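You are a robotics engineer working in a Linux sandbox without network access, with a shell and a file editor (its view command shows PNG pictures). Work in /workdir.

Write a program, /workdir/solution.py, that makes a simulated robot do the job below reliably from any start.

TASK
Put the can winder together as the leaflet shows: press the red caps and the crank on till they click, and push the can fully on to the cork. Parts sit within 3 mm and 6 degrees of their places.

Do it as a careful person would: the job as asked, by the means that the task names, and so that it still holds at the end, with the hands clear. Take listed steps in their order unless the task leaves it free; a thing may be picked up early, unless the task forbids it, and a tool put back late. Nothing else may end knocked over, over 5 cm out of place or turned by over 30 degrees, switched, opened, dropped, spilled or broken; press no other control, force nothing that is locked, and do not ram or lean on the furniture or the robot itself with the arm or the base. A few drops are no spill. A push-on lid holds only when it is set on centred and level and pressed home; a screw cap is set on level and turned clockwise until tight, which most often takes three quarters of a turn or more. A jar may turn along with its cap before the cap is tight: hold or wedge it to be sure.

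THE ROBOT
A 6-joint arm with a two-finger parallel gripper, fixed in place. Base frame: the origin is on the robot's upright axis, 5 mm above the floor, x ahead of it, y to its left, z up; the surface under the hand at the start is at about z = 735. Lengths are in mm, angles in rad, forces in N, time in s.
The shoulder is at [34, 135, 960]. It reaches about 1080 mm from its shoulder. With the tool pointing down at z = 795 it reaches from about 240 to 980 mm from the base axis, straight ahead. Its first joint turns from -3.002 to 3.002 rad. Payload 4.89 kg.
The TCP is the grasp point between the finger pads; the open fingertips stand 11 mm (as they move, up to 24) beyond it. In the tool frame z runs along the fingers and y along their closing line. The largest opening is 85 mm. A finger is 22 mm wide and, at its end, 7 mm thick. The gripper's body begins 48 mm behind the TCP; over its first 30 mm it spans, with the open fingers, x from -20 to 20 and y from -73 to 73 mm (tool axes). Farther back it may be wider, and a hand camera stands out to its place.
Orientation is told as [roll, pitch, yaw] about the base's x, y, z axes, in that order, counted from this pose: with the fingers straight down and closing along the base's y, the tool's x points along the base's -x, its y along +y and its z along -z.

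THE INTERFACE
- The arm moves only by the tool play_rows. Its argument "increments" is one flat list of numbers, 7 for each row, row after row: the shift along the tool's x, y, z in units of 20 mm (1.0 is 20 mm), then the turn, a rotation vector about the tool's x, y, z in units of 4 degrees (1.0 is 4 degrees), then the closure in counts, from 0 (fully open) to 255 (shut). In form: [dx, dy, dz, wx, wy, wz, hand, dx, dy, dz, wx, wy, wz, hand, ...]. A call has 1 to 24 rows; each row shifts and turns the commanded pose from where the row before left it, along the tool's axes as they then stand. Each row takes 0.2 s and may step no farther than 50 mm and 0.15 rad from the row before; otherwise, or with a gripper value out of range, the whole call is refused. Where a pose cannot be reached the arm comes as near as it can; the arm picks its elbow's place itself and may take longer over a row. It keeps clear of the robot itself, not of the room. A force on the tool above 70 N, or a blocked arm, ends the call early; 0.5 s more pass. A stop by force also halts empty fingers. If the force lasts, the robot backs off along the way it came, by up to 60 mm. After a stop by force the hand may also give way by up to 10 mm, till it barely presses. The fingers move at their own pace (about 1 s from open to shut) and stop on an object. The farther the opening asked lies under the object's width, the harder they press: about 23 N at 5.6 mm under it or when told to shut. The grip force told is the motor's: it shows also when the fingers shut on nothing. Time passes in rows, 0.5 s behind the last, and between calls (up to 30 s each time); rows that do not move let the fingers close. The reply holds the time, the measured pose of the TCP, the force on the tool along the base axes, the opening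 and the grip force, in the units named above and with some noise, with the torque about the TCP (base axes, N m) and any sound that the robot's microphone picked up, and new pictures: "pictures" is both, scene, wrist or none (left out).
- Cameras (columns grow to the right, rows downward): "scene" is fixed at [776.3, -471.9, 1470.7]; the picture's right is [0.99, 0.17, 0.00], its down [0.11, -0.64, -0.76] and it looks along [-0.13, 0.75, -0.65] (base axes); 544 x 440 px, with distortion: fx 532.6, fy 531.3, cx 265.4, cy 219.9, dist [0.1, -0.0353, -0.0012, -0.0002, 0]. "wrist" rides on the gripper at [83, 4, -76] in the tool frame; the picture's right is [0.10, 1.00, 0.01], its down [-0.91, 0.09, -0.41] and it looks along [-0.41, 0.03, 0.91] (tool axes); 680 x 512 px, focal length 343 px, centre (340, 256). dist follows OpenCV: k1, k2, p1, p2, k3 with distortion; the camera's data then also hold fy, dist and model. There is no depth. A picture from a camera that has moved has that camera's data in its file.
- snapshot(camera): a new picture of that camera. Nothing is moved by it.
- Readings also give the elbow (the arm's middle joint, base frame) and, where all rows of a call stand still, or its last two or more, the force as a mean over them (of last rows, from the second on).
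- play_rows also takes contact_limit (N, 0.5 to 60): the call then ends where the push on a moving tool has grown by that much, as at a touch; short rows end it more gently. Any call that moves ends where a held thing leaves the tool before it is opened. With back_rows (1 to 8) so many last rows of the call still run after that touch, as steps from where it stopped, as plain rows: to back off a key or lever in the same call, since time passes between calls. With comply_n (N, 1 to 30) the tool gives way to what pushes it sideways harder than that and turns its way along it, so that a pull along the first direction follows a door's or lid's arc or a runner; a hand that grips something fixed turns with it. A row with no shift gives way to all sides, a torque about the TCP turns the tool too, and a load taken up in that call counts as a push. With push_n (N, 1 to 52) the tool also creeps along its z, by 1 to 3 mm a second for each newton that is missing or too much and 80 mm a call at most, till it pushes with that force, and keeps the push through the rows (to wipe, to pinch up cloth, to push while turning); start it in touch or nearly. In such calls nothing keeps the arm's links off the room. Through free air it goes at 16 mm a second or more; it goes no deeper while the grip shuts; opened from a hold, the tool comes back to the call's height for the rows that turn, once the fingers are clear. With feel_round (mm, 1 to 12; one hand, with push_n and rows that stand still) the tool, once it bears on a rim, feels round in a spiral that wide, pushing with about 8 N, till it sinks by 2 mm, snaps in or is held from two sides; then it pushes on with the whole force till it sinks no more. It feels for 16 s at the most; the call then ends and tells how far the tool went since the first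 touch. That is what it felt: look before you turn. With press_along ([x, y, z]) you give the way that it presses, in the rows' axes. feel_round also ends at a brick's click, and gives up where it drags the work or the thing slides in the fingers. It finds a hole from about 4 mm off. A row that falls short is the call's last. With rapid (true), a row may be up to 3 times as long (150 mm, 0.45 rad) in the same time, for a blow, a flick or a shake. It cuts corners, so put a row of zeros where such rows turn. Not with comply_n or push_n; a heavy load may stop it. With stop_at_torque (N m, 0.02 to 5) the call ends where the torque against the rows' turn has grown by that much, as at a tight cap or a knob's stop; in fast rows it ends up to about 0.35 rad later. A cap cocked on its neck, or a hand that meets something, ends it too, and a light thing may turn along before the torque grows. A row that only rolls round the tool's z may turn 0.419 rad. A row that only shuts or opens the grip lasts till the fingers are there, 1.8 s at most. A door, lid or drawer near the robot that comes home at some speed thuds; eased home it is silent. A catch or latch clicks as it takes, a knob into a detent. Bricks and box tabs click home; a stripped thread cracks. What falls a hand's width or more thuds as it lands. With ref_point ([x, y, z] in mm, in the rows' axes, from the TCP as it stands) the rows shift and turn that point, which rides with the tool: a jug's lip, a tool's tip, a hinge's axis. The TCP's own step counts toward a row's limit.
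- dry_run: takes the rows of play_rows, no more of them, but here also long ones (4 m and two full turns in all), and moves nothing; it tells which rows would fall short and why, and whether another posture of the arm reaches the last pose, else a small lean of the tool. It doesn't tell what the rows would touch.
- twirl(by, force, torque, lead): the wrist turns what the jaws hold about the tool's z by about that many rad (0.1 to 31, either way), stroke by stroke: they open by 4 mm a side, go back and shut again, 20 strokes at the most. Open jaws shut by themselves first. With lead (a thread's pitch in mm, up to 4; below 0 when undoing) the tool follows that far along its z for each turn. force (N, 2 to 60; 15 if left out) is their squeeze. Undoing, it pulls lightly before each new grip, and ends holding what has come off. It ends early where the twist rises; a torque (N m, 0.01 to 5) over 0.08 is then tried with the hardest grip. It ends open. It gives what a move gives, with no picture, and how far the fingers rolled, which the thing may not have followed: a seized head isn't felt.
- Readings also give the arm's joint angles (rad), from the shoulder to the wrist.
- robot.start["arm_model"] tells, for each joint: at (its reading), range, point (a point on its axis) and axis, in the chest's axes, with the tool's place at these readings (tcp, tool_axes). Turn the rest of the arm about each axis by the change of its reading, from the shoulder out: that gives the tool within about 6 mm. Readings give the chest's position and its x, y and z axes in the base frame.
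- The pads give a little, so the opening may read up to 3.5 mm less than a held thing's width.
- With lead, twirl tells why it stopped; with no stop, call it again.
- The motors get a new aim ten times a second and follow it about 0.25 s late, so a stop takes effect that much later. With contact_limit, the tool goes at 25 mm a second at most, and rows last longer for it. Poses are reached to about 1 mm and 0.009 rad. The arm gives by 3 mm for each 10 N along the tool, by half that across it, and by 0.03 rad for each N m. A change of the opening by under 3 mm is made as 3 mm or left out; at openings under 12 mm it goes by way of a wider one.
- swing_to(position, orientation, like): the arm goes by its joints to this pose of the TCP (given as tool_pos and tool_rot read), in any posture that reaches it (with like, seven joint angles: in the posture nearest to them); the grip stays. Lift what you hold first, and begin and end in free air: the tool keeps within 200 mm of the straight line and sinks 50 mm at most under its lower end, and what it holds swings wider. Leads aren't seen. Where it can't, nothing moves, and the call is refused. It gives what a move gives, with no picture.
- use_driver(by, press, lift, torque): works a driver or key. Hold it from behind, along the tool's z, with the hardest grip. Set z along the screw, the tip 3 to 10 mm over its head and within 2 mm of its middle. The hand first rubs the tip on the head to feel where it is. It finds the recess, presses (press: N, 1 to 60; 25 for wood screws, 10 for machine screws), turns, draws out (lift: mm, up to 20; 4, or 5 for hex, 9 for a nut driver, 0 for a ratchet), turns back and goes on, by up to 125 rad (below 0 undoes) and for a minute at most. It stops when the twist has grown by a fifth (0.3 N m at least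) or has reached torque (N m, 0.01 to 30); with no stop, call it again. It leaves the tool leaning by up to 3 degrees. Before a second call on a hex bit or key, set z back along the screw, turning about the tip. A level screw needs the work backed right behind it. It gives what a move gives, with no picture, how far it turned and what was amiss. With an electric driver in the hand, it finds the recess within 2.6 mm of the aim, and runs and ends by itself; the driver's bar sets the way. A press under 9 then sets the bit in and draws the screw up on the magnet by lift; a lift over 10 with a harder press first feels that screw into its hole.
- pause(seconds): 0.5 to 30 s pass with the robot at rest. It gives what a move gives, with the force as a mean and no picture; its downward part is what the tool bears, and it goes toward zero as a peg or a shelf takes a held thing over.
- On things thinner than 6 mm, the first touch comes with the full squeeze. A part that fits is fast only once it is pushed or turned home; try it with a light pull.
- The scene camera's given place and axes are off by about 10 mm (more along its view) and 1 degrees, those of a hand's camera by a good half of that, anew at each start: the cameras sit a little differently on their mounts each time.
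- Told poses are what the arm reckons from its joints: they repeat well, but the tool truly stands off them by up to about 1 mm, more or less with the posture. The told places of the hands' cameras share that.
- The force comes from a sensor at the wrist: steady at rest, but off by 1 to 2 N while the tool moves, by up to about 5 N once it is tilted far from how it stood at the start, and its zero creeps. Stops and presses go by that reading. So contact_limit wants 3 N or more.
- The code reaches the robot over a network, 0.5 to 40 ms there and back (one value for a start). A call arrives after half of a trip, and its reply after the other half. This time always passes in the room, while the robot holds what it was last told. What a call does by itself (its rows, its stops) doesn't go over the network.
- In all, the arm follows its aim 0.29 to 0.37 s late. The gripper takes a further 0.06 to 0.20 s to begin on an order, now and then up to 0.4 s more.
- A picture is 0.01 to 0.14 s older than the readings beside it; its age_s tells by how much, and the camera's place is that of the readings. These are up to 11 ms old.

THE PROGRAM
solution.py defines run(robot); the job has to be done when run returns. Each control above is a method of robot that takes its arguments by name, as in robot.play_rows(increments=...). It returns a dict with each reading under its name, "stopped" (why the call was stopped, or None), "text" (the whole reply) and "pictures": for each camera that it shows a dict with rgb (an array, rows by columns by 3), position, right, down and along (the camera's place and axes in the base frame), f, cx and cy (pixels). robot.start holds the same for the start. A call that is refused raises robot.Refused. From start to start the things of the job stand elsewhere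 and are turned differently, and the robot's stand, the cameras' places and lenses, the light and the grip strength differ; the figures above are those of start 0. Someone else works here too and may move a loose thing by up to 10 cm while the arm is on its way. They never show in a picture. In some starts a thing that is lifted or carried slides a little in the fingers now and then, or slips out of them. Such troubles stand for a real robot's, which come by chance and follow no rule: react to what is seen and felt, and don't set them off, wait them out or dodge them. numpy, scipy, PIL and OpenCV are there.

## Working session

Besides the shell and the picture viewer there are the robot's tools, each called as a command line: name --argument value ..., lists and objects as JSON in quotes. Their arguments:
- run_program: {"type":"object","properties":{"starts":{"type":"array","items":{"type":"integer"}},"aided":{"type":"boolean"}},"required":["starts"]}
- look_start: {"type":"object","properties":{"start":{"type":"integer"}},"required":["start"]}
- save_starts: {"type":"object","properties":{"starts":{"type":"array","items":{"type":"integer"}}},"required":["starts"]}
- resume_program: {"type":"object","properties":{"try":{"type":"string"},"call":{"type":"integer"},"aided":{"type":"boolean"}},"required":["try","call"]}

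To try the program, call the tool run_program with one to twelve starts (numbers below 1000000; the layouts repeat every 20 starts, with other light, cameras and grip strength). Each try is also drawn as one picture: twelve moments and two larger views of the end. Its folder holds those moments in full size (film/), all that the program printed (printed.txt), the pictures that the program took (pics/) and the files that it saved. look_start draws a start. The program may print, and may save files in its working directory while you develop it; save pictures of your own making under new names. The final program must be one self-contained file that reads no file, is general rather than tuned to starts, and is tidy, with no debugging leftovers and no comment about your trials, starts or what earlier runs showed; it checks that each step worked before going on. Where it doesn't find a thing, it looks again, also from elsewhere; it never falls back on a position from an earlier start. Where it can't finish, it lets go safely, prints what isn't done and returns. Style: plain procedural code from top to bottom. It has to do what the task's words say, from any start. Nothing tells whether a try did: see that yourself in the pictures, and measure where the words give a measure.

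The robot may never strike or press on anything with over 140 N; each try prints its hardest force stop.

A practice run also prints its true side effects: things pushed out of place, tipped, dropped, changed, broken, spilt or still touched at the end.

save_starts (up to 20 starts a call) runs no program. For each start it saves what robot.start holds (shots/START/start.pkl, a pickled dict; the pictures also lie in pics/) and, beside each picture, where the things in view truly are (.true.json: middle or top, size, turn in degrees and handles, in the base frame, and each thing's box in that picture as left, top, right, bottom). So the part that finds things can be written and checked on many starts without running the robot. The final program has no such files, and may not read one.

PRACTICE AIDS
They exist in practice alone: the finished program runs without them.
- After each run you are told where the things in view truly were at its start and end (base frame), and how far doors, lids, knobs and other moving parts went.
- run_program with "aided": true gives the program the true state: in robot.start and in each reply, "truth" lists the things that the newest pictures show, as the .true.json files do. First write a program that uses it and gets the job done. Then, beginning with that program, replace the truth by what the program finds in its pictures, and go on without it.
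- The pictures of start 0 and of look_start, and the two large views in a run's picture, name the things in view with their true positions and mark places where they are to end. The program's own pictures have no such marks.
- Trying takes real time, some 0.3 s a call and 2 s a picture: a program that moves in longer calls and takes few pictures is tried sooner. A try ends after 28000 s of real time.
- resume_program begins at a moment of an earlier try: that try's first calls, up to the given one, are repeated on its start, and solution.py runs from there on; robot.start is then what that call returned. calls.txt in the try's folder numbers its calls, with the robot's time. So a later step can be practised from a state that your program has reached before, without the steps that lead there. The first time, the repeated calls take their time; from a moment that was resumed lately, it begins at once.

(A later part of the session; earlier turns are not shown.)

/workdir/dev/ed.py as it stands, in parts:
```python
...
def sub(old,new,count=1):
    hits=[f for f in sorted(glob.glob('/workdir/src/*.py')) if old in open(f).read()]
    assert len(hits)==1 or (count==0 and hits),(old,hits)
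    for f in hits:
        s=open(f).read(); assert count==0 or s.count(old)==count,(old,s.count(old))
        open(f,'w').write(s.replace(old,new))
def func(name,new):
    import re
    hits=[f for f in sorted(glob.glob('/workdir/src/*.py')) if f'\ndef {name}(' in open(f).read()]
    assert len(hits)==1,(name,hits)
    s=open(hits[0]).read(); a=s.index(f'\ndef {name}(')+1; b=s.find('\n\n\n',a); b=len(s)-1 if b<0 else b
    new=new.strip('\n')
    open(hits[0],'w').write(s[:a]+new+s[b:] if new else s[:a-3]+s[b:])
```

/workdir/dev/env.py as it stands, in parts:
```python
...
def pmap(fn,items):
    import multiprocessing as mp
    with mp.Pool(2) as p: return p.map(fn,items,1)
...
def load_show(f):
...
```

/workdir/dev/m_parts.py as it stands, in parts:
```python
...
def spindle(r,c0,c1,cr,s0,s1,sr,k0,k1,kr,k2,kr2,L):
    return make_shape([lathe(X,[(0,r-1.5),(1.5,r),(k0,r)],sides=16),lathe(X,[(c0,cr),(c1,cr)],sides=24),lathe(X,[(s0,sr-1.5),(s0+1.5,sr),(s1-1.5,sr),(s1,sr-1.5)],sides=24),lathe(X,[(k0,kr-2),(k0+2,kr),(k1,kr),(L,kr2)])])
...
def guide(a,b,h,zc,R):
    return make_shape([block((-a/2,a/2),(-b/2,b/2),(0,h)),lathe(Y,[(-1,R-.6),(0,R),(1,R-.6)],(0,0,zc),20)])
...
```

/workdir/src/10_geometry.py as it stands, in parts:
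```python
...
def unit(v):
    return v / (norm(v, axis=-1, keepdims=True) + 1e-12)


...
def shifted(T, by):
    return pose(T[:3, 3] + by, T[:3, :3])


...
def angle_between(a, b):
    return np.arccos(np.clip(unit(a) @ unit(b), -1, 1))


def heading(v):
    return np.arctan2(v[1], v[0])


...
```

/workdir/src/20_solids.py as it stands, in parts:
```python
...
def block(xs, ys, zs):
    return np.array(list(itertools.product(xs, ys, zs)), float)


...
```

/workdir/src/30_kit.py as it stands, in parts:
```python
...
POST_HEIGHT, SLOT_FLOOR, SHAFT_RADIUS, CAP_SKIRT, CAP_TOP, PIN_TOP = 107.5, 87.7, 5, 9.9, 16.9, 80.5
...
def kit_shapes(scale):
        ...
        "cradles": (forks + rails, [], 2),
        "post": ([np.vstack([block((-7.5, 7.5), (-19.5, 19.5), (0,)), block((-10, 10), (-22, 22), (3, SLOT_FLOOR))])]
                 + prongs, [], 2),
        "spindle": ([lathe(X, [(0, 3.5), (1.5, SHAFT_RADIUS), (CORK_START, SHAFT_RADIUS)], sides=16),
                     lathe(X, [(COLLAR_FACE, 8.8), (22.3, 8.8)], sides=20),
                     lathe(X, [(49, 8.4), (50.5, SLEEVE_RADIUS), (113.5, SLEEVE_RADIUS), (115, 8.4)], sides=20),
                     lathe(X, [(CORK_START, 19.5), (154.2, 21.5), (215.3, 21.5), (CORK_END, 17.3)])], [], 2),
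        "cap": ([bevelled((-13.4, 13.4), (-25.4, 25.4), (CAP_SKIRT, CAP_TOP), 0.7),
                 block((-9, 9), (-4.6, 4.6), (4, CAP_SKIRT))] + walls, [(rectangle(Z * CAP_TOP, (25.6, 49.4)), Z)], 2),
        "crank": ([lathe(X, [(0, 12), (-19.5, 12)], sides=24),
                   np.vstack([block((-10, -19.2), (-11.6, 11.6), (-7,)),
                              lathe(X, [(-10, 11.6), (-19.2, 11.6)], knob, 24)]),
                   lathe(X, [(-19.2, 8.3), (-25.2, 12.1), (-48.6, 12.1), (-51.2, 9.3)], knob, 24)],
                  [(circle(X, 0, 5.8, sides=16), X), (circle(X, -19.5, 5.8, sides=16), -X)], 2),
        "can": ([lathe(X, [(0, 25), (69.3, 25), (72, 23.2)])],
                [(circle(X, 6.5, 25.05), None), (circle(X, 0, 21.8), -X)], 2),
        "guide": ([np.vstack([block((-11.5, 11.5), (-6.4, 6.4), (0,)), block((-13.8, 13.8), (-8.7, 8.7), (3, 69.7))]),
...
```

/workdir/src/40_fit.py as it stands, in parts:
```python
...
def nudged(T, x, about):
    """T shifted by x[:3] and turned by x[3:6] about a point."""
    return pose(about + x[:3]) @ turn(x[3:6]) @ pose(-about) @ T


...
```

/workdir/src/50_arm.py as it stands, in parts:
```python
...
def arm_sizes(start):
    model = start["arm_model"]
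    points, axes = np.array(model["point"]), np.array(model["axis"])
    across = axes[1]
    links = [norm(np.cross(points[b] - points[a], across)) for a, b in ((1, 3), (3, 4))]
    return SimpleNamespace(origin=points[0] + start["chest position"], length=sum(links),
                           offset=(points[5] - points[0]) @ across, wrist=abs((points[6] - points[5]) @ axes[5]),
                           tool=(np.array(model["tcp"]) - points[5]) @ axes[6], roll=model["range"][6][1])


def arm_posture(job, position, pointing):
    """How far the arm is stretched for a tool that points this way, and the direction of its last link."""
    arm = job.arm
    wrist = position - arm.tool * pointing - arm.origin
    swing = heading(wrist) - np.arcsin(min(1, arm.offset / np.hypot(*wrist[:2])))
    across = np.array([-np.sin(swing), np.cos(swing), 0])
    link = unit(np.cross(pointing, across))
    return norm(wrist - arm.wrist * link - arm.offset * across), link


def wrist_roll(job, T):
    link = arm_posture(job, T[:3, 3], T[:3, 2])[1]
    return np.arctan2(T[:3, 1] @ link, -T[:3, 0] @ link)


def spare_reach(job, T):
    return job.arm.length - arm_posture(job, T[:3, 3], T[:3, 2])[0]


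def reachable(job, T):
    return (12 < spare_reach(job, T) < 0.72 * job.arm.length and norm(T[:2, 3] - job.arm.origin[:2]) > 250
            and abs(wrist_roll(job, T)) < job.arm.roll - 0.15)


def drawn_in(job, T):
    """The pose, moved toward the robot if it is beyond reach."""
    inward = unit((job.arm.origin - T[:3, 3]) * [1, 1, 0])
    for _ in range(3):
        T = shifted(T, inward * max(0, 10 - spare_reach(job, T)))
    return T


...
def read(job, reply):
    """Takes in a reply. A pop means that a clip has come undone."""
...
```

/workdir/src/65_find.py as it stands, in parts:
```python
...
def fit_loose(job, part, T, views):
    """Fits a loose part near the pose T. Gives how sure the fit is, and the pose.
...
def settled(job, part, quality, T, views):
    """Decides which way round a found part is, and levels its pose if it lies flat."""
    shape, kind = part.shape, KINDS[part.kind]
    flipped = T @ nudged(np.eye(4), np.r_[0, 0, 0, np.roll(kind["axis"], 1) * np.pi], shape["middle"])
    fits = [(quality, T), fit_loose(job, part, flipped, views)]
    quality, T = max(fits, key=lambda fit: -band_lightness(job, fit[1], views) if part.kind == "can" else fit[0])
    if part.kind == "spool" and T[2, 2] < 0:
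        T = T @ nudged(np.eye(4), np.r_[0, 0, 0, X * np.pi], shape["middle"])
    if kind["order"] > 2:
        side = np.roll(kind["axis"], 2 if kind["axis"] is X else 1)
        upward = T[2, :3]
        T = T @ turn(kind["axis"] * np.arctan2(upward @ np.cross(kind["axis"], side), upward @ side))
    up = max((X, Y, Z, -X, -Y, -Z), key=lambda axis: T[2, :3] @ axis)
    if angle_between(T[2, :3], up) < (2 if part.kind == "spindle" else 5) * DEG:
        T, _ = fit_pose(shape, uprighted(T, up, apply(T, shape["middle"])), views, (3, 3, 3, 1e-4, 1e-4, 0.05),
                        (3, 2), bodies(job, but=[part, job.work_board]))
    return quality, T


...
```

View /workdir/view/a.png

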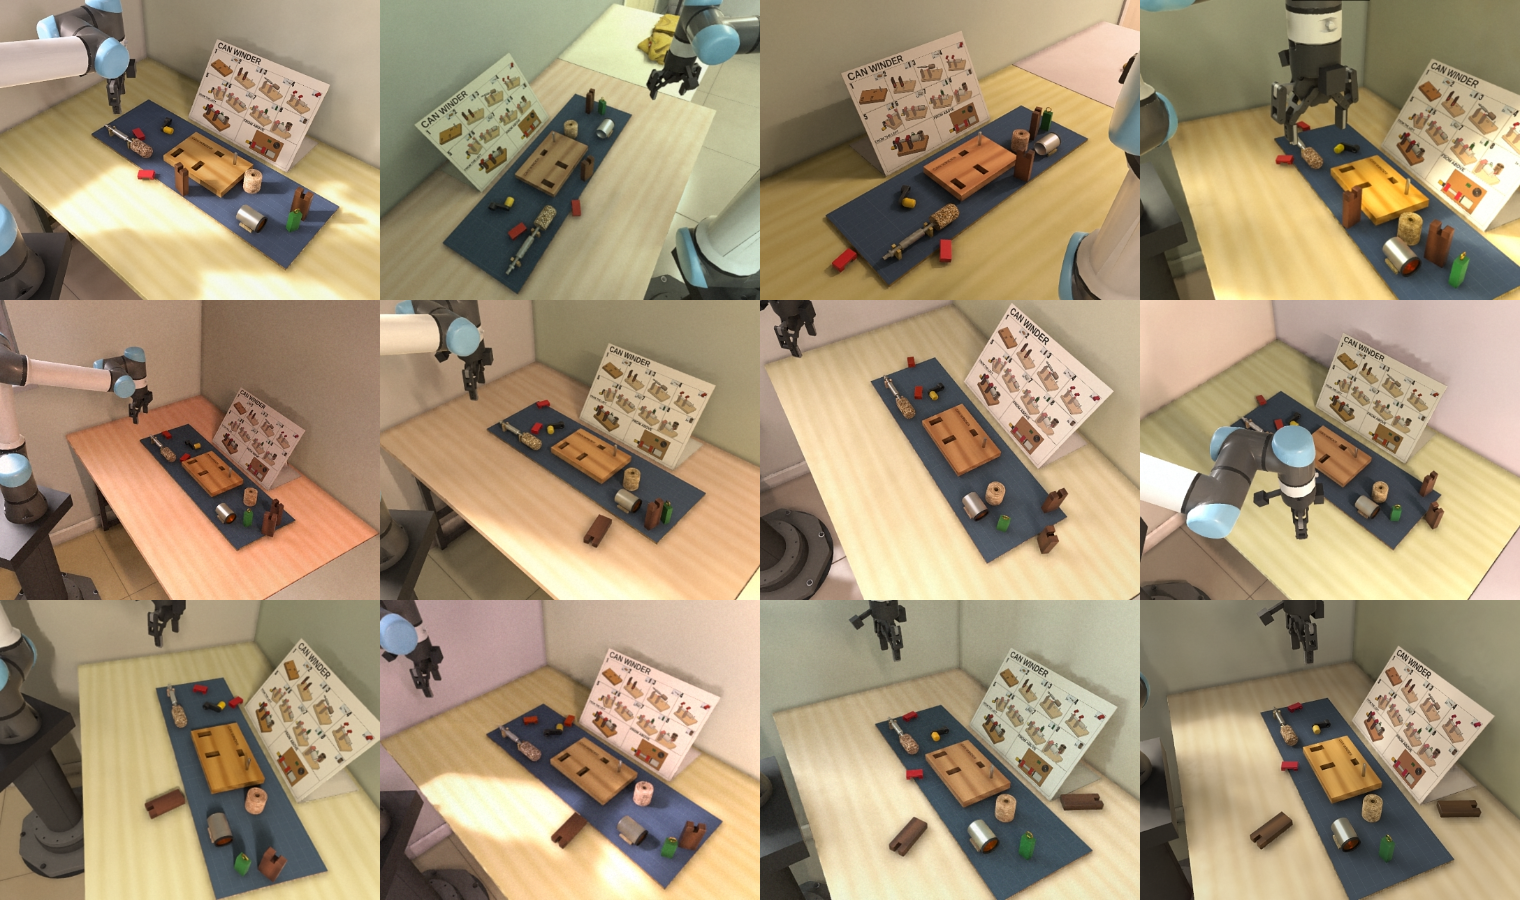

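```bash
cd /workdir && cat dev/ed.py dev/build.sh dev/final.sh dev/x_drop.py; python3 - <<'E'
import sys; sys.path.insert(0,'dev'); from ed import *
sub('''    return SimpleNamespace(origin=points[0] + start["chest position"], length=sum(links),
''','''    return SimpleNamespace(origin=points[0] + start["chest position"], links=links, length=sum(links),
''')
func('arm_posture','''def arm_posture(job, position, pointing):
    """For a tool that points this way, the way from the shoulder to the wrist, and the direction of the last link."""
    arm = job.arm
    wrist = position - arm.tool * pointing - arm.origin
    swing = heading(wrist) - np.arcsin(min(1, arm.offset / np.hypot(*wrist[:2])))
    across = np.array([-np.sin(swing), np.cos(swing), 0])
    link = unit(np.cross(pointing, across))
    return wrist - arm.wrist * link - arm.offset * across, link
''')
func('spare_reach','''def spare_reach(job, T):
    return job.arm.length - norm(arm_posture(job, T[:3, 3], T[:3, 2])[0])


def elbow_room(job, T):
    """How much farther the elbow may lean back and to the right before it comes near the robot's own body."""
    span, (upper, lower) = arm_posture(job, T[:3, 3], T[:3, 2])[0], job.arm.links
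    bend = np.arccos(np.clip((upper ** 2 + span @ span - lower ** 2) / (2 * upper * norm(span)), -1, 1))
    return 60 - upper * np.sin(max(0, bend - angle_between(span, Z))) * np.sin(heading(span))
''')
func('reachable','''def reachable(job, T):
    return (12 < spare_reach(job, T) < 0.72 * job.arm.length and norm(T[:2, 3] - job.arm.origin[:2]) > 250
            and elbow_room(job, T) > 0 and abs(wrist_roll(job, T)) < job.arm.roll - 0.15)
''')
func('drawn_in','''def within_reach(job, T):
    """The pose, moved toward the robot if it is too far off, or away from it if it is too near."""
    inward = unit((job.arm.origin - T[:3, 3]) * [1, 1, 0])
    for _ in range(3):
        T = shifted(T, inward * (max(0, 10 - spare_reach(job, T)) + min(0, elbow_room(job, T))))
    return T
''')
E
sed -i 's/drawn_in(/within_reach(/g' src/*.py; grep -n "drawn_in\|arm_posture" src/*.py dev/*.py
```

```text
import glob
def sub(old,new,count=1):
    hits=[f for f in sorted(glob.glob('/workdir/src/*.py')) if old in open(f).read()]
    assert len(hits)==1 or (count==0 and hits),(old,hits)
    for f in hits:
        s=open(f).read(); assert count==0 or s.count(old)==count,(old,s.count(old))
        open(f,'w').write(s.replace(old,new))
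def func(name,new):
    import re
    hits=[f for f in sorted(glob.glob('/workdir/src/*.py')) if f'\ndef {name}(' in open(f).read()]
    assert len(hits)==1,(name,hits)
    s=open(hits[0]).read(); a=s.index(f'\ndef {name}(')+1; b=s.find('\n\n\n',a); b=len(s)-1 if b<0 else b
    new=new.strip('\n')
    open(hits[0],'w').write(s[:a]+new+s[b:] if new else s[:a-3]+s[b:])
#!/bin/bash
# build.sh [extra files]: solution.py = src/* + extras
cd /workdir; cat src/*.py "$@" > solution.py; python3 -m py_compile solution.py
#!/bin/bash
cd /workdir; cat src/*.py | grep -vE '^\s*(DEBUG|SHOW|SAVE|TRUTH|FINAL)\(|# DEBUG' > solution.py; python3 -m py_compile solution.py; grep -nE 'DEBUG|SHOW|SAVE|FINAL|truth' solution.py; wc -l solution.py; awk 'length>120{n++}END{print n+0,"long lines"}' solution.py; python3 -m pyflakes solution.py 2>/dev/null

_fit_on=fit_on; _dropped=[]
def fit_on(job, step, plan):
    rng=np.random.default_rng(int(abs(job.robot.start['pictures']['wrist']['f'])*10)+STEPS.index(step) if step.kind=='post' else int(abs(job.robot.start['pictures']['wrist']['f'])*10)+7*len(step.name)+ord(step.name[1]))
    if step.name not in _dropped and rng.random()<0.7:
        _dropped.append(step.name)
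        end=shifted(plan.goal@plan.grip.tool,Z*(SAG+15)-way_of(job,step)*(step.stretch+19))
        path=plan_route(job,job.aim,end,job.width); n=int(len(path)*rng.uniform(0.35,1.05))
        play(job,path[:n],rest=1); DEBUG('DROP',step.kind,apply(inverse(job.base.pose)@job.tool@job.hold,job.held.shape['middle']))
        set_fingers(job,job.width+9); play(job,[],rest=3)
        if not holding(job): return False
    _dropped.append(step.name)
    return _fit_on(job,step,plan)
src/50_arm.py:20:def arm_posture(job, position, pointing):
src/50_arm.py:31:    link = arm_posture(job, T[:3, 3], T[:3, 2])[1]
src/50_arm.py:36:    return job.arm.length - norm(arm_posture(job, T[:3, 3], T[:3, 2])[0])
src/50_arm.py:41:    span, (upper, lower) = arm_posture(job, T[:3, 3], T[:3, 2])[0], job.arm.links
src/50_arm.py:68:            link = arm_posture(job, position, pointing)[1]
src/80_grips.py:45:    link = arm_posture(job, T[:3, 3], T[:3, 2])[1]
dev/final_v1.py:407:def arm_posture(job, position, pointing):
dev/final_v1.py:418:    link = arm_posture(job, T[:3, 3], T[:3, 2])[1]
dev/final_v1.py:423:    return job.arm.length - arm_posture(job, T[:3, 3], T[:3, 2])[0]
dev/final_v1.py:430:def drawn_in(job, T):
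dev/final_v1.py:447:            link = arm_posture(job, position, pointing)[1]
dev/final_v1.py:449:            path.append(drawn_in(job, pose(position, np.c_[x, np.cross(pointing, x), pointing])))
dev/final_v1.py:575:    corners = [start] + [drawn_in(job, shifted(T, Z * max(0, height - T[2, 3]))) for T in (start, end)] + [end]
dev/final_v1.py:1216:    link = arm_posture(job, T[:3, 3], T[:3, 2])[1]
dev/final_v1.py:1789:    move(job, drawn_in(job, shifted(job.aim, Z * max(0, job.board[2, 3] + 280 - job.aim[2, 3]))), rest=3)
dev/final_v2.py:407:def arm_posture(job, position, pointing):
dev/final_v2.py:418:    link = arm_posture(job, T[:3, 3], T[:3, 2])[1]
dev/final_v2.py:423:    return job.arm.length - arm_posture(job, T[:3, 3], T[:3, 2])[0]
dev/final_v2.py:431:def drawn_in(job, T):
dev/final_v2.py:448:            link = arm_posture(job, position, pointing)[1]
dev/final_v2.py:450:            path.append(drawn_in(job, pose(position, np.c_[x, np.cross(pointing, x), pointing])))
dev/final_v2.py:637:        corners = [feet[0], *(drawn_in(job, shifted(T, Z * (height - T[2, 3]))) for T in feet), feet[1]]
dev/final_v2.py:1263:    link = arm_posture(job, T[:3, 3], T[:3, 2])[1]
dev/final_v2.py:1856:    move(job, drawn_in(job, shifted(job.aim, Z * max(0, job.board[2, 3] + 280 - job.aim[2, 3]))), rest=3)
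```

```bash
cd /workdir && awk -F'[][]' '$2>=196 && $2<=312' runs/031_start2002/log.txt | grep -v '] push' | cut -c1-170 | head -70; echo ....; awk -F'[][]' '$2>=449 && $2<=680' runs/031_start2002/log.txt | grep -v '] push\|check' | cut -c1-170 | head -70
```

```text
[196] LOST cap None
[197] around
[200] search cap 1 [0.] []
[200] search cap 1 [0.] []
[200] search cap 121 [0.21 0.19 0.17 0.1  0.09] [0.48]
[202] search cap 7 [0.67 0.53 0.52 0.47 0.37] [0.67]
[202] locate cap 2 0.67 [ 68.7 149.5]
[205] search cap 1 [0.63] [0.63]
[205] locate cap 3 0.63 [0.6 0.1]
[205] stopover 0 1 4.0 None
[205] stopover 2 2 10.85 9.68
[205] plan False (np.float64(9.682028304088842), np.float64(50.36516442833642))
[206] pregrasp 0.72 [1.1 0.1]
[211] at grasp [ 0.09 -0.45  0.15] [-0.1  0.  -0.5]
[212] closed 50.5 50.37 36.0 [ 0.14 -0.11 -0.17]
[215] hold 0.51 0.68 [-0.37 -0.54  0.01] [ 0.08  0.29 -0.01]
[215] base 0.92 1 [ 0.66 -1.87 -0.11] -0.12
[217] stopped stopped in row 9: the force on the tool changed by as much a
[219] around
[222] search cap 1 [0.74] [0.74]
[224] search cap 1 [0.7] [0.7]
[224] locate cap 2 0.7 [0.6 0.5]
[224] plan True (np.float64(11.629773054855878), np.float64(50.36516442833642))
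[225] pregrasp 0.67 [1.5 0.1]
[227] at grasp [ 0.1   0.21 -0.31] [-0.5 -0.5  2.3]
[228] closed 50.5 50.37 35.3 [-0.52 -0.41  2.2 ]
[231] hold 0.42 0.61 [-0.15 -0.55 -0.29] [ 0.02  0.13 -0.03]
[231] base 0.92 1 [ 1.19  1.04 -0.03] 0.47
[236] stopped stopped in row 5: the force on the tool changed by as much a
[239] NOT HOME cap at the can's end
[242] hold 0.44 0.71 [-0.   -0.2  -0.23] [-0.03  0.08 -0.01]
[242] base 0.93 1 [-0.01  0.16 -0.02] 0.13
[248] stopped stopped in row 5: the force on the tool changed by as much a
[260] NOT HOME cap at the can's end
[264] stopped stopped in row 4: the force on the tool changed by as much a
[267] NOT HOME cap at the can's end
[272] stopped stopped in row 5: the force on the tool changed by as much a
[275] NOT HOME cap at the can's end
[278] hold 0.47 0.73 [ 0.14  0.02 -0.09] [-0.03  0.04  0.03]
[278] base 0.93 1 [ 0.16 -0.12 -0.02] -0.0
[284] stopped stopped in row 4: the force on the tool changed by as much a
[287] NOT HOME cap at the can's end
[294] stopped stopped in row 4: the force on the tool changed by as much a
[306] NOT HOME cap at the can's end
....
[449] LOST guide None
[450] around
[453] search guide 10 [0.43 0.42 0.34 0.   0.  ] [0.48 0.52 0.53]
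[453] search guide 12 [0.46 0.46 0.45 0.41 0.  ] [0.74]
[455] search guide 1 [0.69] [0.69]
[455] locate guide 2 0.69 [1.6 1. ]
[455] stopover 0 1 0.43 None
[455] stopover 2 2 9.39 6.94
[455] plan False (np.float64(6.937220336104372), np.float64(17.647636354810796))
[456] pregrasp 0.62 [1.2 0.3]
[459] at grasp [ 0.13 -0.04 -0.06] [-0.1 -0.2  1.7]
[460] closed 17.5 17.65 38.1 [-0.12 -0.2   1.72]
[464] hold 0.35 0.56 [ 0.22 -0.47 -0.06] [ 0.03  0.07 -0.22]
[464] base 0.13 5 [107.1   -1.95   0.  ] 14.0
[466] stopped stopped in row 9: the force on the tool changed by as much a
[468] around
[471] search guide 1 [0.65] [0.65]
[473] search guide 1 [0.62] [0.62]
[473] locate guide 2 0.62 [1.1 0.2]
[473] plan True (np.float64(9.49508400029778), np.float64(17.647636354810796))
[474] pregrasp 0.58 [1.3 0.2]
[476] at grasp [-0.57  0.21  0.07] [ 0.4 -0.4 -0.5]
[477] closed 17.5 17.65 41.6 [ 0.12 -0.44 -0.51]
[480] hold 0.38 0.63 [ 0.84 -0.33 -0.17] [ 0.1   0.29 -0.14]
[480] base 0.87 1 [-0.35 -0.17 -0.1 ] 0.11
[484] stopped stopped in row 3: the force on the tool changed by as much a
[496] NOT HOME twine guide
[499] hold 0.39 0.62 [-0.08 -0.37 -0.36] [ 0.1   0.07 -0.15]
[499] base 0.88 1 [ 0.33 -0.37 -0.01] 0.03
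[503] stopped stopped in row 4: the force on the tool changed by as much a
[515] NOT HOME twine guide
[519] stopped stopped in row 3: the force on the tool changed by as much a
[528] NOT HOME twine guide
[535] stopped stopped in row 3: the force on the tool changed by as much a
[547] NOT HOME twine guide
[550] hold 0.46 0.64 [-0.08 -0.05 -0.25] [-0.02  0.11  0.  ]
[550] base 0.87 1 [0.18 0.42 0.05] 0.03
[556] stopped stopped in row 4: the force on the tool changed by as much a
[568] NOT HOME twine guide
[573] stopped stopped in row 3: the force on the tool changed by as much a
[584] NOT HOME twine guide
[591] stopped stopped in row 4: the force on the tool changed by as much a
[594] NOT HOME twine guide
[601] stopped stopped in row 3: the force on the tool changed by as much a
[613] NOT HOME twine guide
[616] hold 0.45 0.71 [-0.34  0.05  2.45] [-0.04  0.09  0.04]
[616] base 0.0 5 [-0.  0.  0.] 0.0
[618] stopped stopped in row 2: the force on the tool changed by as much a
[620] around
[623] search guide 7 [0.83 0.83 0.75 0.29 0.28] [0.83]
[625] search guide 1 [0.67] [0.67]
[625] locate guide 2 0.67 [1.9 1. ]
[625] stopover 0 1 0.52 8.27
[625] plan False (np.float64(8.272217952259538), np.float64(27.76032685026417))
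[626] pregrasp 0.63 [1.3 0.3]
[631] at grasp [-0.22 -0.04 -0.03] [0.4 0.2 2.6]
[633] closed 28.1 27.76 76.8 [0.37 0.07 2.74]
[636] hold 0.4 0.74 [ 0.15 -0.24 -0.15] [ 0.01  0.04 -0.  ]
[636] base 0.0 5 [-0.  0.  0.] 0.0
[638] stopped stopped in row 9: the force on the tool changed by as much a
[640] around
[643] search guide 1 [0.78] [0.78]
[645] search guide 1 [0.63] [0.63]
[645] locate guide 2 0.63 [0.6 0.7]
[645] plan True (np.float64(0.013667823077222623), np.float64(27.76032685026417))
[646] pregrasp 0.67 [0.5 0. ]
[648] at grasp [ 0.14 -0.12  0.14] [-0.8  0.3  1.6]
[650] closed 28.1 27.76 76.3 [-0.87  0.16  1.68]
[653] hold 0.36 0.61 [ 0.14 -0.21 -0.64] [0.15 0.61 0.01]
[653] base 0.95 1 [0.43 0.57 0.17] -0.21
```

```bash
cd /workdir && awk -F'[][]' '$2>=231 && $2<=330' runs/031_start2002/log.txt | grep  '] push\|NOT' | cut -c1-120 | head -60; echo ....; awk -F'[][]' '$2>=480 && $2<=596' runs/031_start2002/log.txt | grep  '] push\|NOT' | cut -c1-120 | head -64; ls runs/031_start2002/*.jpg | grep -E '@(225|231|242|474|480|499)\.'
```

```text
[236] push [0.36 0.41 8.71] [0.82 0.3  0.97] None 50.5
[237] push [0.57 0.47 8.61] [ 0.19 -0.17  5.71] None 50.5
[238] push [0.86 0.46 8.51] [-0.47 -0.6  11.2 ] None 50.5
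[239] NOT HOME cap at the can's end
[248] push [ 0.09 -0.53  8.91] [-0.29  0.02  0.55] None 50.5
[249] push [ 0.23 -0.53  8.81] [-0.6  -0.53  5.24] None 50.5
[250] push [ 0.44 -0.48  8.71] [-1.2  -1.02 10.69] None 50.5
[251] push [-0.58 -0.99  9.61] [ 0.21  0.02 -0.47] None 50.5
[252] push [-0.07 -0.8   8.81] [-0.02 -0.65  5.  ] None 50.5
[253] push [ 0.29 -0.75  8.71] [-0.75 -1.45 10.76] None 50.5
[254] push [-0.81 -1.33  9.81] [-0.24 -0.2   0.  ] None 50.5
[255] push [-0.17 -1.29  8.71] [-0.45 -0.39  4.76] None 50.5
[256] push [ 0.12 -1.17  8.71] [-1.16 -1.58 10.56] None 50.5
[257] push [-0.67 -1.48  9.61] [ 0.1  -0.18 -0.66] None 50.5
[258] push [-0.09 -1.08  8.41] [ 0.06 -0.56  4.28] None 50.5
[259] push [ 0.27 -1.03  8.41] [-0.69 -1.68 10.17] None 50.5
[260] NOT HOME cap at the can's end
[264] push [0.21 0.07 8.71] [0.88 0.29 1.72] None 50.5
[265] push [0.35 0.06 8.61] [ 0.17 -0.36  6.46] None 50.5
[266] push [0.63 0.05 8.41] [-0.47 -1.02 11.89] None 50.5
[267] NOT HOME cap at the can's end
[272] push [ 0.14 -0.44  9.01] [1.14 0.87 0.79] None 50.5
[273] push [ 0.29 -0.45  8.91] [0.52 0.32 5.2 ] None 50.5
[274] push [ 0.58 -0.32  8.71] [ 0.49 -1.32 12.83] None 50.5
[275] NOT HOME cap at the can's end
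[284] push [-0.41 -0.17  8.9 ] [0.02 0.65 0.87] None 50.5
[285] push [ 0.02 -0.19  8.8 ] [-0.43 -0.1   6.32] None 50.5
[286] push [0.33 0.36 8.7 ] [-1.19 -0.77 11.98] None 50.5
[287] NOT HOME cap at the can's end
[294] push [-0.23  0.08  9.2 ] [-0.79  0.52  2.25] None 50.5
[295] push [-0.02  0.14  9.  ] [-1.22 -0.05  6.81] None 50.5
[296] push [0.27 0.12 8.8 ] [-2.05 -0.5  12.14] None 50.5
[297] push [0.06 0.21 9.8 ] [-0.56  0.7   0.49] None 50.5
[298] push [0.14 0.41 8.6 ] [-0.51  0.01  3.5 ] None 50.5
[299] push [0.28 0.41 8.5 ] [-0.94 -0.54  8.61] None 50.5
[300] push [0.34 0.19 9.4 ] [-0.49  0.2   0.32] None 50.5
[301] push [0.41 0.12 8.7 ] [-0.88 -0.82  3.19] None 50.5
[302] push [0.55 0.11 8.6 ] [-1.44 -1.39  8.48] None 50.5
[303] push [0.19 0.06 9.3 ] [0.06 0.03 0.36] None 50.5
[304] push [ 0.04 -0.08  8.3 ] [0.06 0.1  3.48] None 50.5
[305] push [ 0.26 -0.02  8.2 ] [-0.63 -0.73  9.05] None 50.5
[306] NOT HOME cap at the can's end
[310] push [0.07 0.01 3.4 ] [-0.47  0.48  0.26] None 50.5
[311] push [0.22 0.14 1.4 ] [-0.34  0.43  0.13] None 50.5
[312] push [0.52 0.41 1.2 ] [-0.32 -0.06  5.02] None 50.5
[313] push [1.1  0.66 1.1 ] [-0.8  -0.82 10.72] None 50.5
[314] push [1.25 0.8  1.  ] [-0.63 -0.53 16.01] None 50.5
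[315] push [1.47 1.   0.1 ] [-1.06 -1.26 18.97] snap 50.5
....
[484] push [-0.23 -0.05 21.57] [ 0.3  -0.38  0.88] None 17.5
[485] push [-0.58  0.04 21.47] [-0.46 -1.1   6.75] None 17.5
[486] push [-0.77  0.4  21.67] [-1.79 -3.49 13.25] None 17.5
[487] push [-0.77  0.4  22.57] [ 0.1  -0.05  0.06] None 17.5
[488] push [-0.97  0.76 21.47] [-0.04 -0.66  4.42] None 17.5
[489] push [-1.38  0.92 21.47] [-0.3  -1.76 10.9 ] None 17.5
[490] push [-1.11  0.63 22.47] [ 0.24 -0.1   0.38] None 17.5
[491] push [-1.32  0.85 21.47] [-0.14 -0.68  5.31] None 17.5
[492] push [-1.73  1.01 21.37] [-0.16 -1.54 11.66] None 17.5
[493] push [-2.09  0.96 22.17] [0.25 0.1  0.52] None 17.5
[494] push [-2.16  1.03 21.17] [ 0.   -0.38  4.91] None 17.5
[495] push [-2.52  0.84 21.07] [-0.48 -1.1  11.27] None 17.5
[496] NOT HOME twine guide
[503] push [-0.42  0.36 21.83] [-0.71  0.3   0.29] None 17.5
[504] push [ 0.01  0.48 22.13] [-0.59 -1.78  6.73] None 17.5
[505] push [-0.7   0.52 21.93] [-1.13 -2.31 12.49] None 17.5
[506] push [-0.09 -0.01 22.73] [-0.81  0.27 -0.48] None 17.5
[507] push [-1.03 -0.46 21.93] [-0.97 -0.94  4.02] None 17.5
[508] push [-1.45 -0.44 21.83] [-0.8  -1.78  9.73] None 17.5
[509] push [-0.57 -1.26 22.83] [-0.37  0.34 -0.4 ] None 17.5
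[510] push [-1.14 -1.23 22.03] [0.46 0.58 3.61] None 17.5
[511] push [-1.41 -0.93 21.93] [-0.46 -1.24  9.7 ] None 17.5
[512] push [-0.81 -1.74 22.73] [-0.15  0.49 -0.47] None 17.5
[513] push [-0.88 -1.81 21.93] [-0.76  0.    4.2 ] None 17.5
[514] push [-1.43 -1.36 21.73] [-0.96 -1.5   9.99] None 17.5
[515] NOT HOME twine guide
[519] push [ 0.46  0.01 22.13] [ 0.13 -0.29  0.72] None 17.5
[520] push [ 0.05  0.17 22.03] [-0.29 -1.47  6.57] None 17.5
[521] push [-0.37  0.33 22.03] [-0.33 -2.73 12.68] None 17.5
[522] push [-0.26 -0.38 23.03] [ 0.17 -0.09  0.03] None 17.5
[523] push [-0.53 -0.08 22.03] [ 0.36 -0.82  4.44] None 17.5
[524] push [-0.95  0.08 21.93] [ 0.07 -2.1  10.18] None 17.5
[525] push [-0.53  0.06 22.73] [ 0.3  -0.42  0.06] None 17.5
[526] push [-0.95  0.08 22.03] [-0.14 -1.01  4.45] None 17.5
[527] push [-1.1  -0.2  22.03] [-0.89 -0.67 10.43] None 17.5
[528] NOT HOME twine guide
[535] push [-0.77  0.13 22.13] [-0.27  0.49  0.7 ] None 17.5
[536] push [-1.09  0.78 21.93] [-1.61 -0.67  6.34] None 17.5
[537] push [-1.4   0.37 21.83] [-1.43 -0.92 12.28] None 17.5
[538] push [-1.55  0.09 22.63] [ 0.14 -0.54  0.37] None 17.5
[539] push [-1.6   0.45 21.73] [-0.42 -1.15  4.69] None 17.5
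[540] push [-1.83  0.11 21.73] [-1.35 -0.82 10.91] None 17.5
[541] push [-1.72 -0.47 22.43] [-0.24 -0.17  0.4 ] None 17.5
[542] push [-2.   -0.45 21.63] [-0.21 -0.62  4.74] None 17.5
[543] push [-2.35 -0.36 21.53] [-0.56 -1.63 11.17] None 17.5
[544] push [-1.88 -0.88 22.23] [-0.14 -0.13  0.8 ] None 17.5
[545] push [-2.09 -0.8  21.23] [-0.81 -0.48  5.17] None 17.5
[546] push [-2.45 -1.   21.13] [-1.43 -1.25 11.48] None 17.5
[547] NOT HOME twine guide
[556] push [-0.67  0.08 22.15] [-0.68  0.11  0.84] None 17.5
[557] push [-0.62 -0.27 22.15] [-1.54  0.15  6.55] None 17.5
[558] push [-0.83 -0.33 22.05] [-2.13 -2.23 13.27] None 17.5
[559] push [-0.73 -1.05 22.85] [-0.16  0.13  0.4 ] None 17.5
[560] push [-1.   -0.75 22.25] [-0.37 -0.75  4.74] None 17.5
[561] push [-1.41 -0.59 22.15] [-0.59 -1.82 10.91] None 17.5
[562] push [-0.75 -1.47 22.95] [-0.08  0.17  0.11] None 17.5
[563] push [-1.1  -1.38 22.05] [-0.23 -0.39  4.29] None 17.5
[564] push [-1.74 -1.42 21.95] [-0.22 -2.47 10.94] None 17.5
[565] push [-1.08 -2.45 22.75] [ 0.25  0.2  -0.13] None 17.5
[566] push [-1.2  -2.02 21.75] [ 0.13 -0.28  4.11] None 17.5
[567] push [-1.63 -2.14 21.65] [-0.16 -2.09 10.79] None 17.5
[568] NOT HOME twine guide
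[573] push [ 0.26  0.28 22.05] [-0.39  0.13  1.6 ] None 17.5
[574] push [-0.01  0.43 22.05] [-0.58 -0.93  7.18] None 17.5
runs/031_start2002/s089_cap@225.jpg
runs/031_start2002/s090_cap@231.jpg
runs/031_start2002/s091_cap@242.jpg
runs/031_start2002/s142_guide@474.jpg
runs/031_start2002/s143_guide@480.jpg
runs/031_start2002/s144_guide@499.jpg
```

```bash
cd /workdir && python3 - <<'E'
import cv2,numpy as np,glob
r='runs/031_start2002/'
fs=sorted(glob.glob(r+'s*guide@45[56].jpg'))+sorted(glob.glob(r+'s*guide@464.jpg'))+sorted(glob.glob(r+'s*guide@47[34].jpg'))+[r+'s143_guide@480.jpg']+sorted(glob.glob(r+'s*guide@616.jpg'))+sorted(glob.glob(r+'s*guide@625.jpg'))[:1]+[r+'s089_cap@225.jpg',r+'s091_cap@242.jpg']
print(fs)
ims=[cv2.resize(cv2.imread(f),(380,380)) for f in fs][:12]
cv2.imwrite('view/a.png',np.vstack([np.hstack(ims[i:i+4]) for i in (0,4,8)]))
E
```

```text
['runs/031_start2002/s133_guide@455.jpg', 'runs/031_start2002/s134_guide@455.jpg', 'runs/031_start2002/s135_guide@456.jpg', 'runs/031_start2002/s136_guide@464.jpg', 'runs/031_start2002/s140_guide@473.jpg', 'runs/031_start2002/s141_guide@473.jpg', 'runs/031_start2002/s142_guide@474.jpg', 'runs/031_start2002/s143_guide@480.jpg', 'runs/031_start2002/s146_guide@616.jpg', 'runs/031_start2002/s150_guide@625.jpg', 'runs/031_start2002/s089_cap@225.jpg', 'runs/031_start2002/s091_cap@242.jpg']
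```

View /workdir/view/a.png

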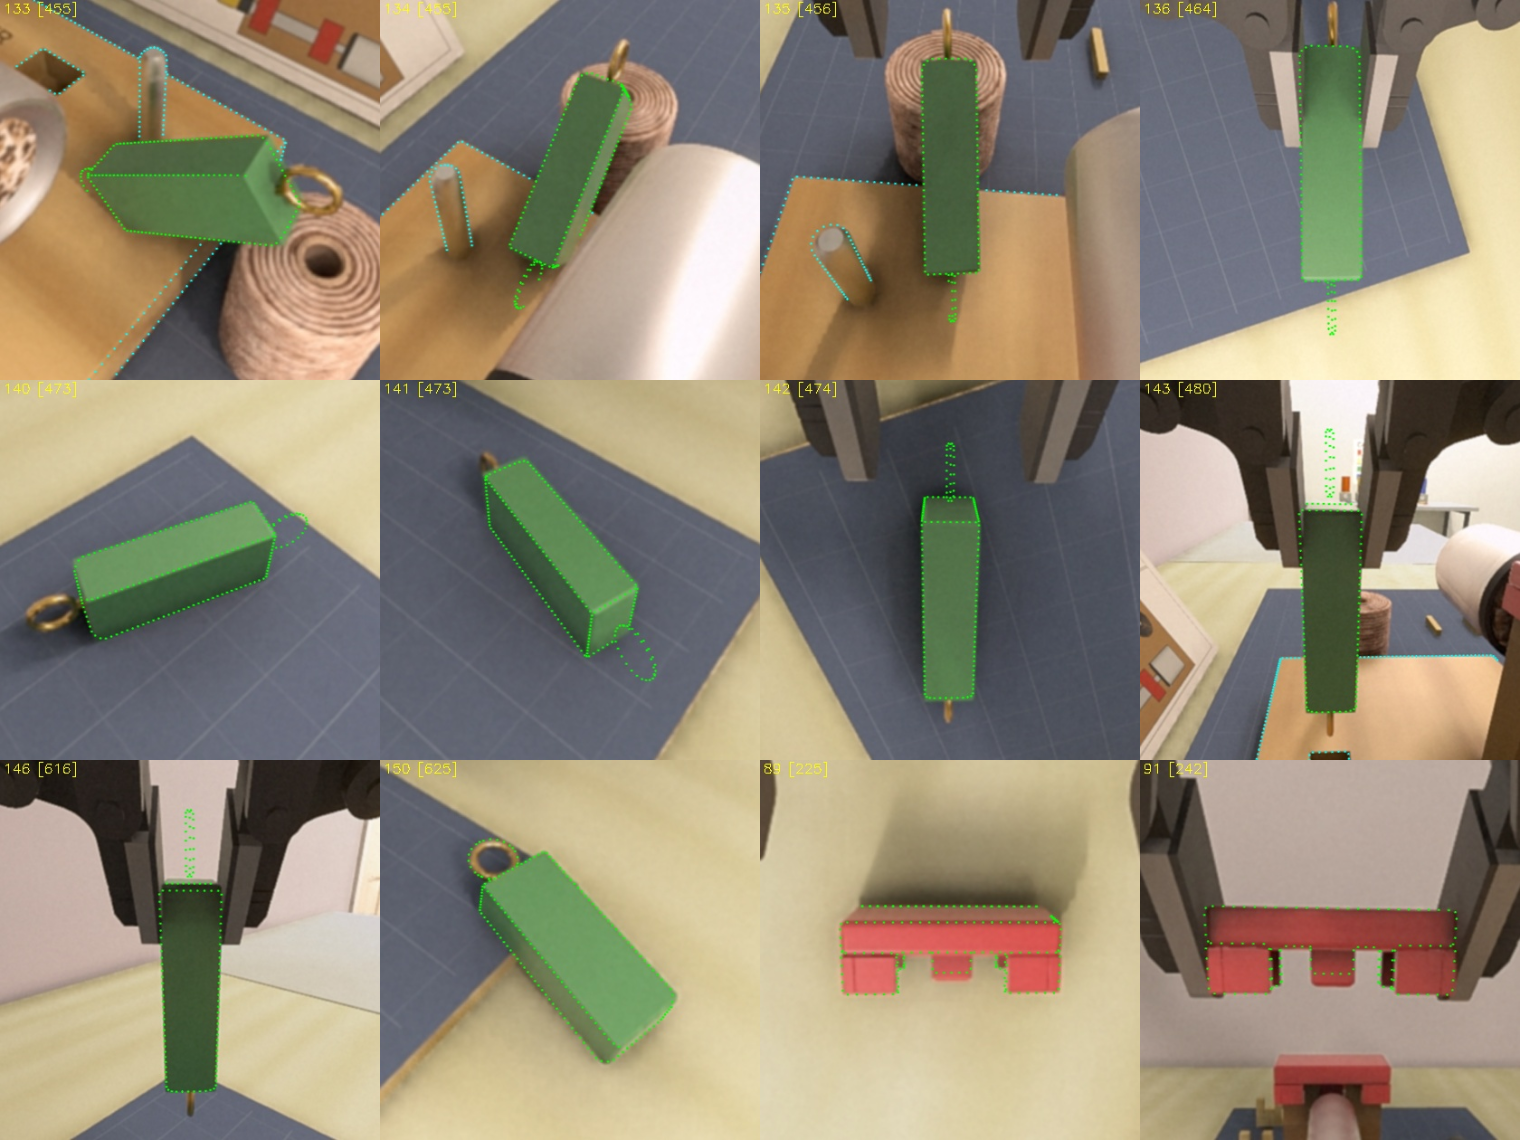

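```bash
cd /workdir && grep -c "elbow_room" src/50_arm.py; python3 - <<'E'
import sys; sys.path.insert(0,'dev'); from ed import *
sub('''    flipped = T @ nudged(np.eye(4), np.r_[0, 0, 0, np.roll(kind["axis"], 1) * np.pi], shape["middle"])
    fits = [(quality, T), fit_loose(job, part, flipped, views)]
''','''    flips = [nudged(np.eye(4), np.r_[0, 0, 0, np.roll(kind["axis"], 1) * np.pi], about)
             for about in (shape["middle"], np.array(kind["marker"]) * job.scale)]
    fits = [(quality, T)] + [fit_loose(job, part, T @ flip, views) for flip in flips]
''')
sub("block((-9, 9), (-4.6, 4.6), (4, CAP_SKIRT))","block((-9, 9), (-4.6, 4.6), (2, CAP_SKIRT))")
E
cat > dev/t_flip.py <<'E'
exec(open('/workdir/dev/env.py').read())
def one(f):
    job,views,part,T,_=load_show(f)
    if T is None or len(views)<2 or part.step or not hasattr(job,'leaflet'): return None
    q,T0=fit_loose(job,part,T,views)
    if q<0.5: return None
    F=T0@nudged(np.eye(4),np.r_[0,0,0,X*np.pi],Z*35*job.scale)
    q2,_=fit_loose(job,part,F,views)
    return f[14:],round(q,2),round(q2,2),round(T0[2,2],1)
fs=sorted(glob.glob('/workdir/runs/0[23]*/d*_guide@*.pkl'))
for r in pmap(one,fs):
    if r and (r[3]<0.9 or r[2]>r[1]-0.15): print(*r)
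E
python3 dev/t_flip.py; awk -F'[][]' '$2>=103 && $2<=285' runs/031_start2000/log.txt | grep -v '] push\|check\|search' | cut -c1-150
```

```text
3
031_start2000/d197_guide@540.pkl 0.8 0.7 0.0
031_start2000/d199_guide@542.pkl 0.82 0.66 -0.0
031_start2000/d204_guide@559.pkl 0.88 0.77 -0.0
031_start2000/d206_guide@561.pkl 0.83 0.72 0.0
031_start2002/d129_guide@453.pkl 0.53 0.54 0.6
031_start2002/d132_guide@453.pkl 0.73 0.78 -0.6
031_start2002/d134_guide@455.pkl 0.69 0.74 -0.6
031_start2002/d139_guide@471.pkl 0.65 0.75 -0.0
031_start2002/d141_guide@473.pkl 0.62 0.66 -0.0
031_start2002/d149_guide@623.pkl 0.83 0.75 0.1
031_start2002/d151_guide@625.pkl 0.67 0.62 0.1
031_start2004/d129_guide@465.pkl 0.79 0.8 1.0
031_start2004/d131_guide@467.pkl 0.75 0.75 1.0
[103] DROP spindle [-58.41 -47.   180.81]
[106] LOST spindle None
[107] around
[112] locate spindle 2 0.4 [112.1   9.3]
[114] locate spindle 2 0.43 [0.9 0.6]
[117] locate spindle 3 0.4 [181.4 121. ]
[119] locate spindle 2 0.38 [19.5  9.2]
[119] WIDE
[131] locate spindle 2 0.37 [ 23.4 164.1]
[133] locate spindle 2 0.57 [192.5  84.2]
[136] locate spindle 3 0.4 [32.3 89.9]
[138] locate spindle 2 0.38 [ 88.  171.5]
[140] locate spindle 2 0.46 [69.5  4.9]
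[143] locate spindle 3 0.34 [0.8 1.4]
[143] WIDE
[162] locate spindle 2 0.39 [ 64.7 172.6]
[164] locate spindle 2 0.48 [37.1  6.6]
[167] locate spindle 3 0.36 [3.9 3.4]
[169] locate spindle 2 0.42 [ 81.4 165. ]
[172] base 0.82 1 [-0.31  0.1  -0.01] -0.01
[172] FINAL pos -2,0,0 pos -3,0,0 spi -52,-10,25 cap -22,-77,-103 cap -106,-77,-103 cra -81,66,-66 can 168,-50,-76 gui 301,-68,-12 spo 148,-35,-29
[172] askew? [-2.48 -6.11] 0 0.0
[172] ===== spindle
[174] locate spindle 2 0.62 [167.5 178.2]
[177] locate spindle 3 0.39 [59.2  6.1]
[177] around
[182] locate spindle 2 0.71 [0.8 0.5]
[182] follow cap 0.73 [93.3 19.4]
[182] plan True (np.float64(5.228119808998571), np.float64(18.43490908043189))
[184] pregrasp 0.65 [0.9 0.7]
[189] at grasp [ 0.1  -0.64 -0.22] [-0.4 -0.2  0.2]
[191] closed 16.8 18.43 57.0 [ 0.08 -0.42  1.11]
[192] stopped stopped in row 4: the held thing left the tool; the commande
[193] LOST spindle None
[194] around
[199] locate spindle 2 0.69 [0.5 0.2]
[199] plan True (np.float64(5.197129394740488), np.float64(18.43490908043189))
[200] pregrasp 0.64 [0.8 0.7]
[205] at grasp [-0.33 -0.48 -0.08] [ 0.  -1.1  0.5]
[207] stopped stopped in row 2: the held thing left the tool; the commande
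[207] closed 6.7 18.43 0.1 [ 0.17 -0.95  5.92]
[208] MISGRASP
[209] around
[214] locate spindle 2 0.7 [1.5 0.1]
[214] plan True (np.float64(5.230040313887837), np.float64(18.43490908043189))
[215] pregrasp 0.66 [1.  0.7]
[218] at grasp [0.32 0.02 0.54] [ 0.  -1.   0.5]
[220] closed 17.3 18.43 55.4 [-0.59 -0.76  0.39]
[221] stopped stopped in row 4: the held thing left the tool; the commande
[222] LOST spindle None
[223] around
[228] locate spindle 2 0.69 [1. 0.]
[228] plan True (np.float64(5.093232362197117), np.float64(18.43490908043189))
[229] pregrasp 0.67 [1.1 0.7]
[231] at grasp [-0.07  0.17 -0.06] [-0.1 -1.1  0.5]
[233] stopped stopped in row 2: the held thing left the tool; the commande
[233] closed 9.1 18.43 0.1 [-0.92 -1.02  6.15]
[234] MISGRASP
[235] around
[240] locate spindle 2 0.69 [0.5 0.1]
[240] plan True (np.float64(5.126122331835375), np.float64(18.43490908043189))
[241] pregrasp 0.66 [1.  0.7]
[243] at grasp [-0.33 -0.22 -0.06] [-0.4 -0.9  0.1]
[245] closed 16.8 18.43 56.8 [-0.58 -0.76  1.14]
[246] stopped stopped in row 4: the held thing left the tool; the commande
[247] LOST spindle None
[248] around
[253] locate spindle 2 0.71 [0.3 0.1]
[253] follow cap 0.74 [24.7  7.2]
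[253] plan True (np.float64(5.1925011295016725), np.float64(18.43490908043189))
[254] pregrasp 0.58 [0.4 0.6]
[256] at grasp [-0.1  -0.7   0.02] [-0.6 -0.7  0.1]
[258] closed 16.8 18.43 69.5 [-0.66 -0.88  0.38]
[259] stopped stopped in row 5: the held thing left the tool; the commande
[260] LOST spindle None
[261] around
[266] locate spindle 2 0.7 [0.3 0.1]
[266] follow cap 0.79 [67.3 42.1]
[266] plan True (np.float64(2.7039893052149284), np.float64(18.43490908043189))
[267] pregrasp 0.59 [0.4 0.4]
[268] at grasp [ 0.34 -0.29 -0.16] [-0.3 -0.2  0. ]
[270] closed 18.4 18.43 67.6 [-0.46 -0.37  0.43]
[273] hold 0.59 0.72 [-0.07 -0.09 -0.93] [0.   0.78 0.11]
[273] base 0.92 1 [0.33 0.3  0.14] 0.07
```

```bash
cd /workdir && python3 - <<'E'
exec(open('/workdir/dev/env.py').read())
r='runs/031_start2000/'
ims=[]
for pat in ('d*spindle@110.pkl','d*spindle@180.pkl'):
    job,views,part,T,_=load_show(sorted(glob.glob(r+pat))[0])
    ims+=[cv2.resize(v['tones'][::-1,::-1,::-1].astype(np.uint8),(500,376)) for v in views[:3]]
ims+=[cv2.resize(cv2.imread(f),(500,376)) for f in sorted(glob.glob(r+'s*spindle@18[24].jpg'))[:3]]
cv2.imwrite('view/a.png',np.vstack([np.hstack(ims[i:i+3]) for i in (0,3,6)]))
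E
```

```text
(no output)
```

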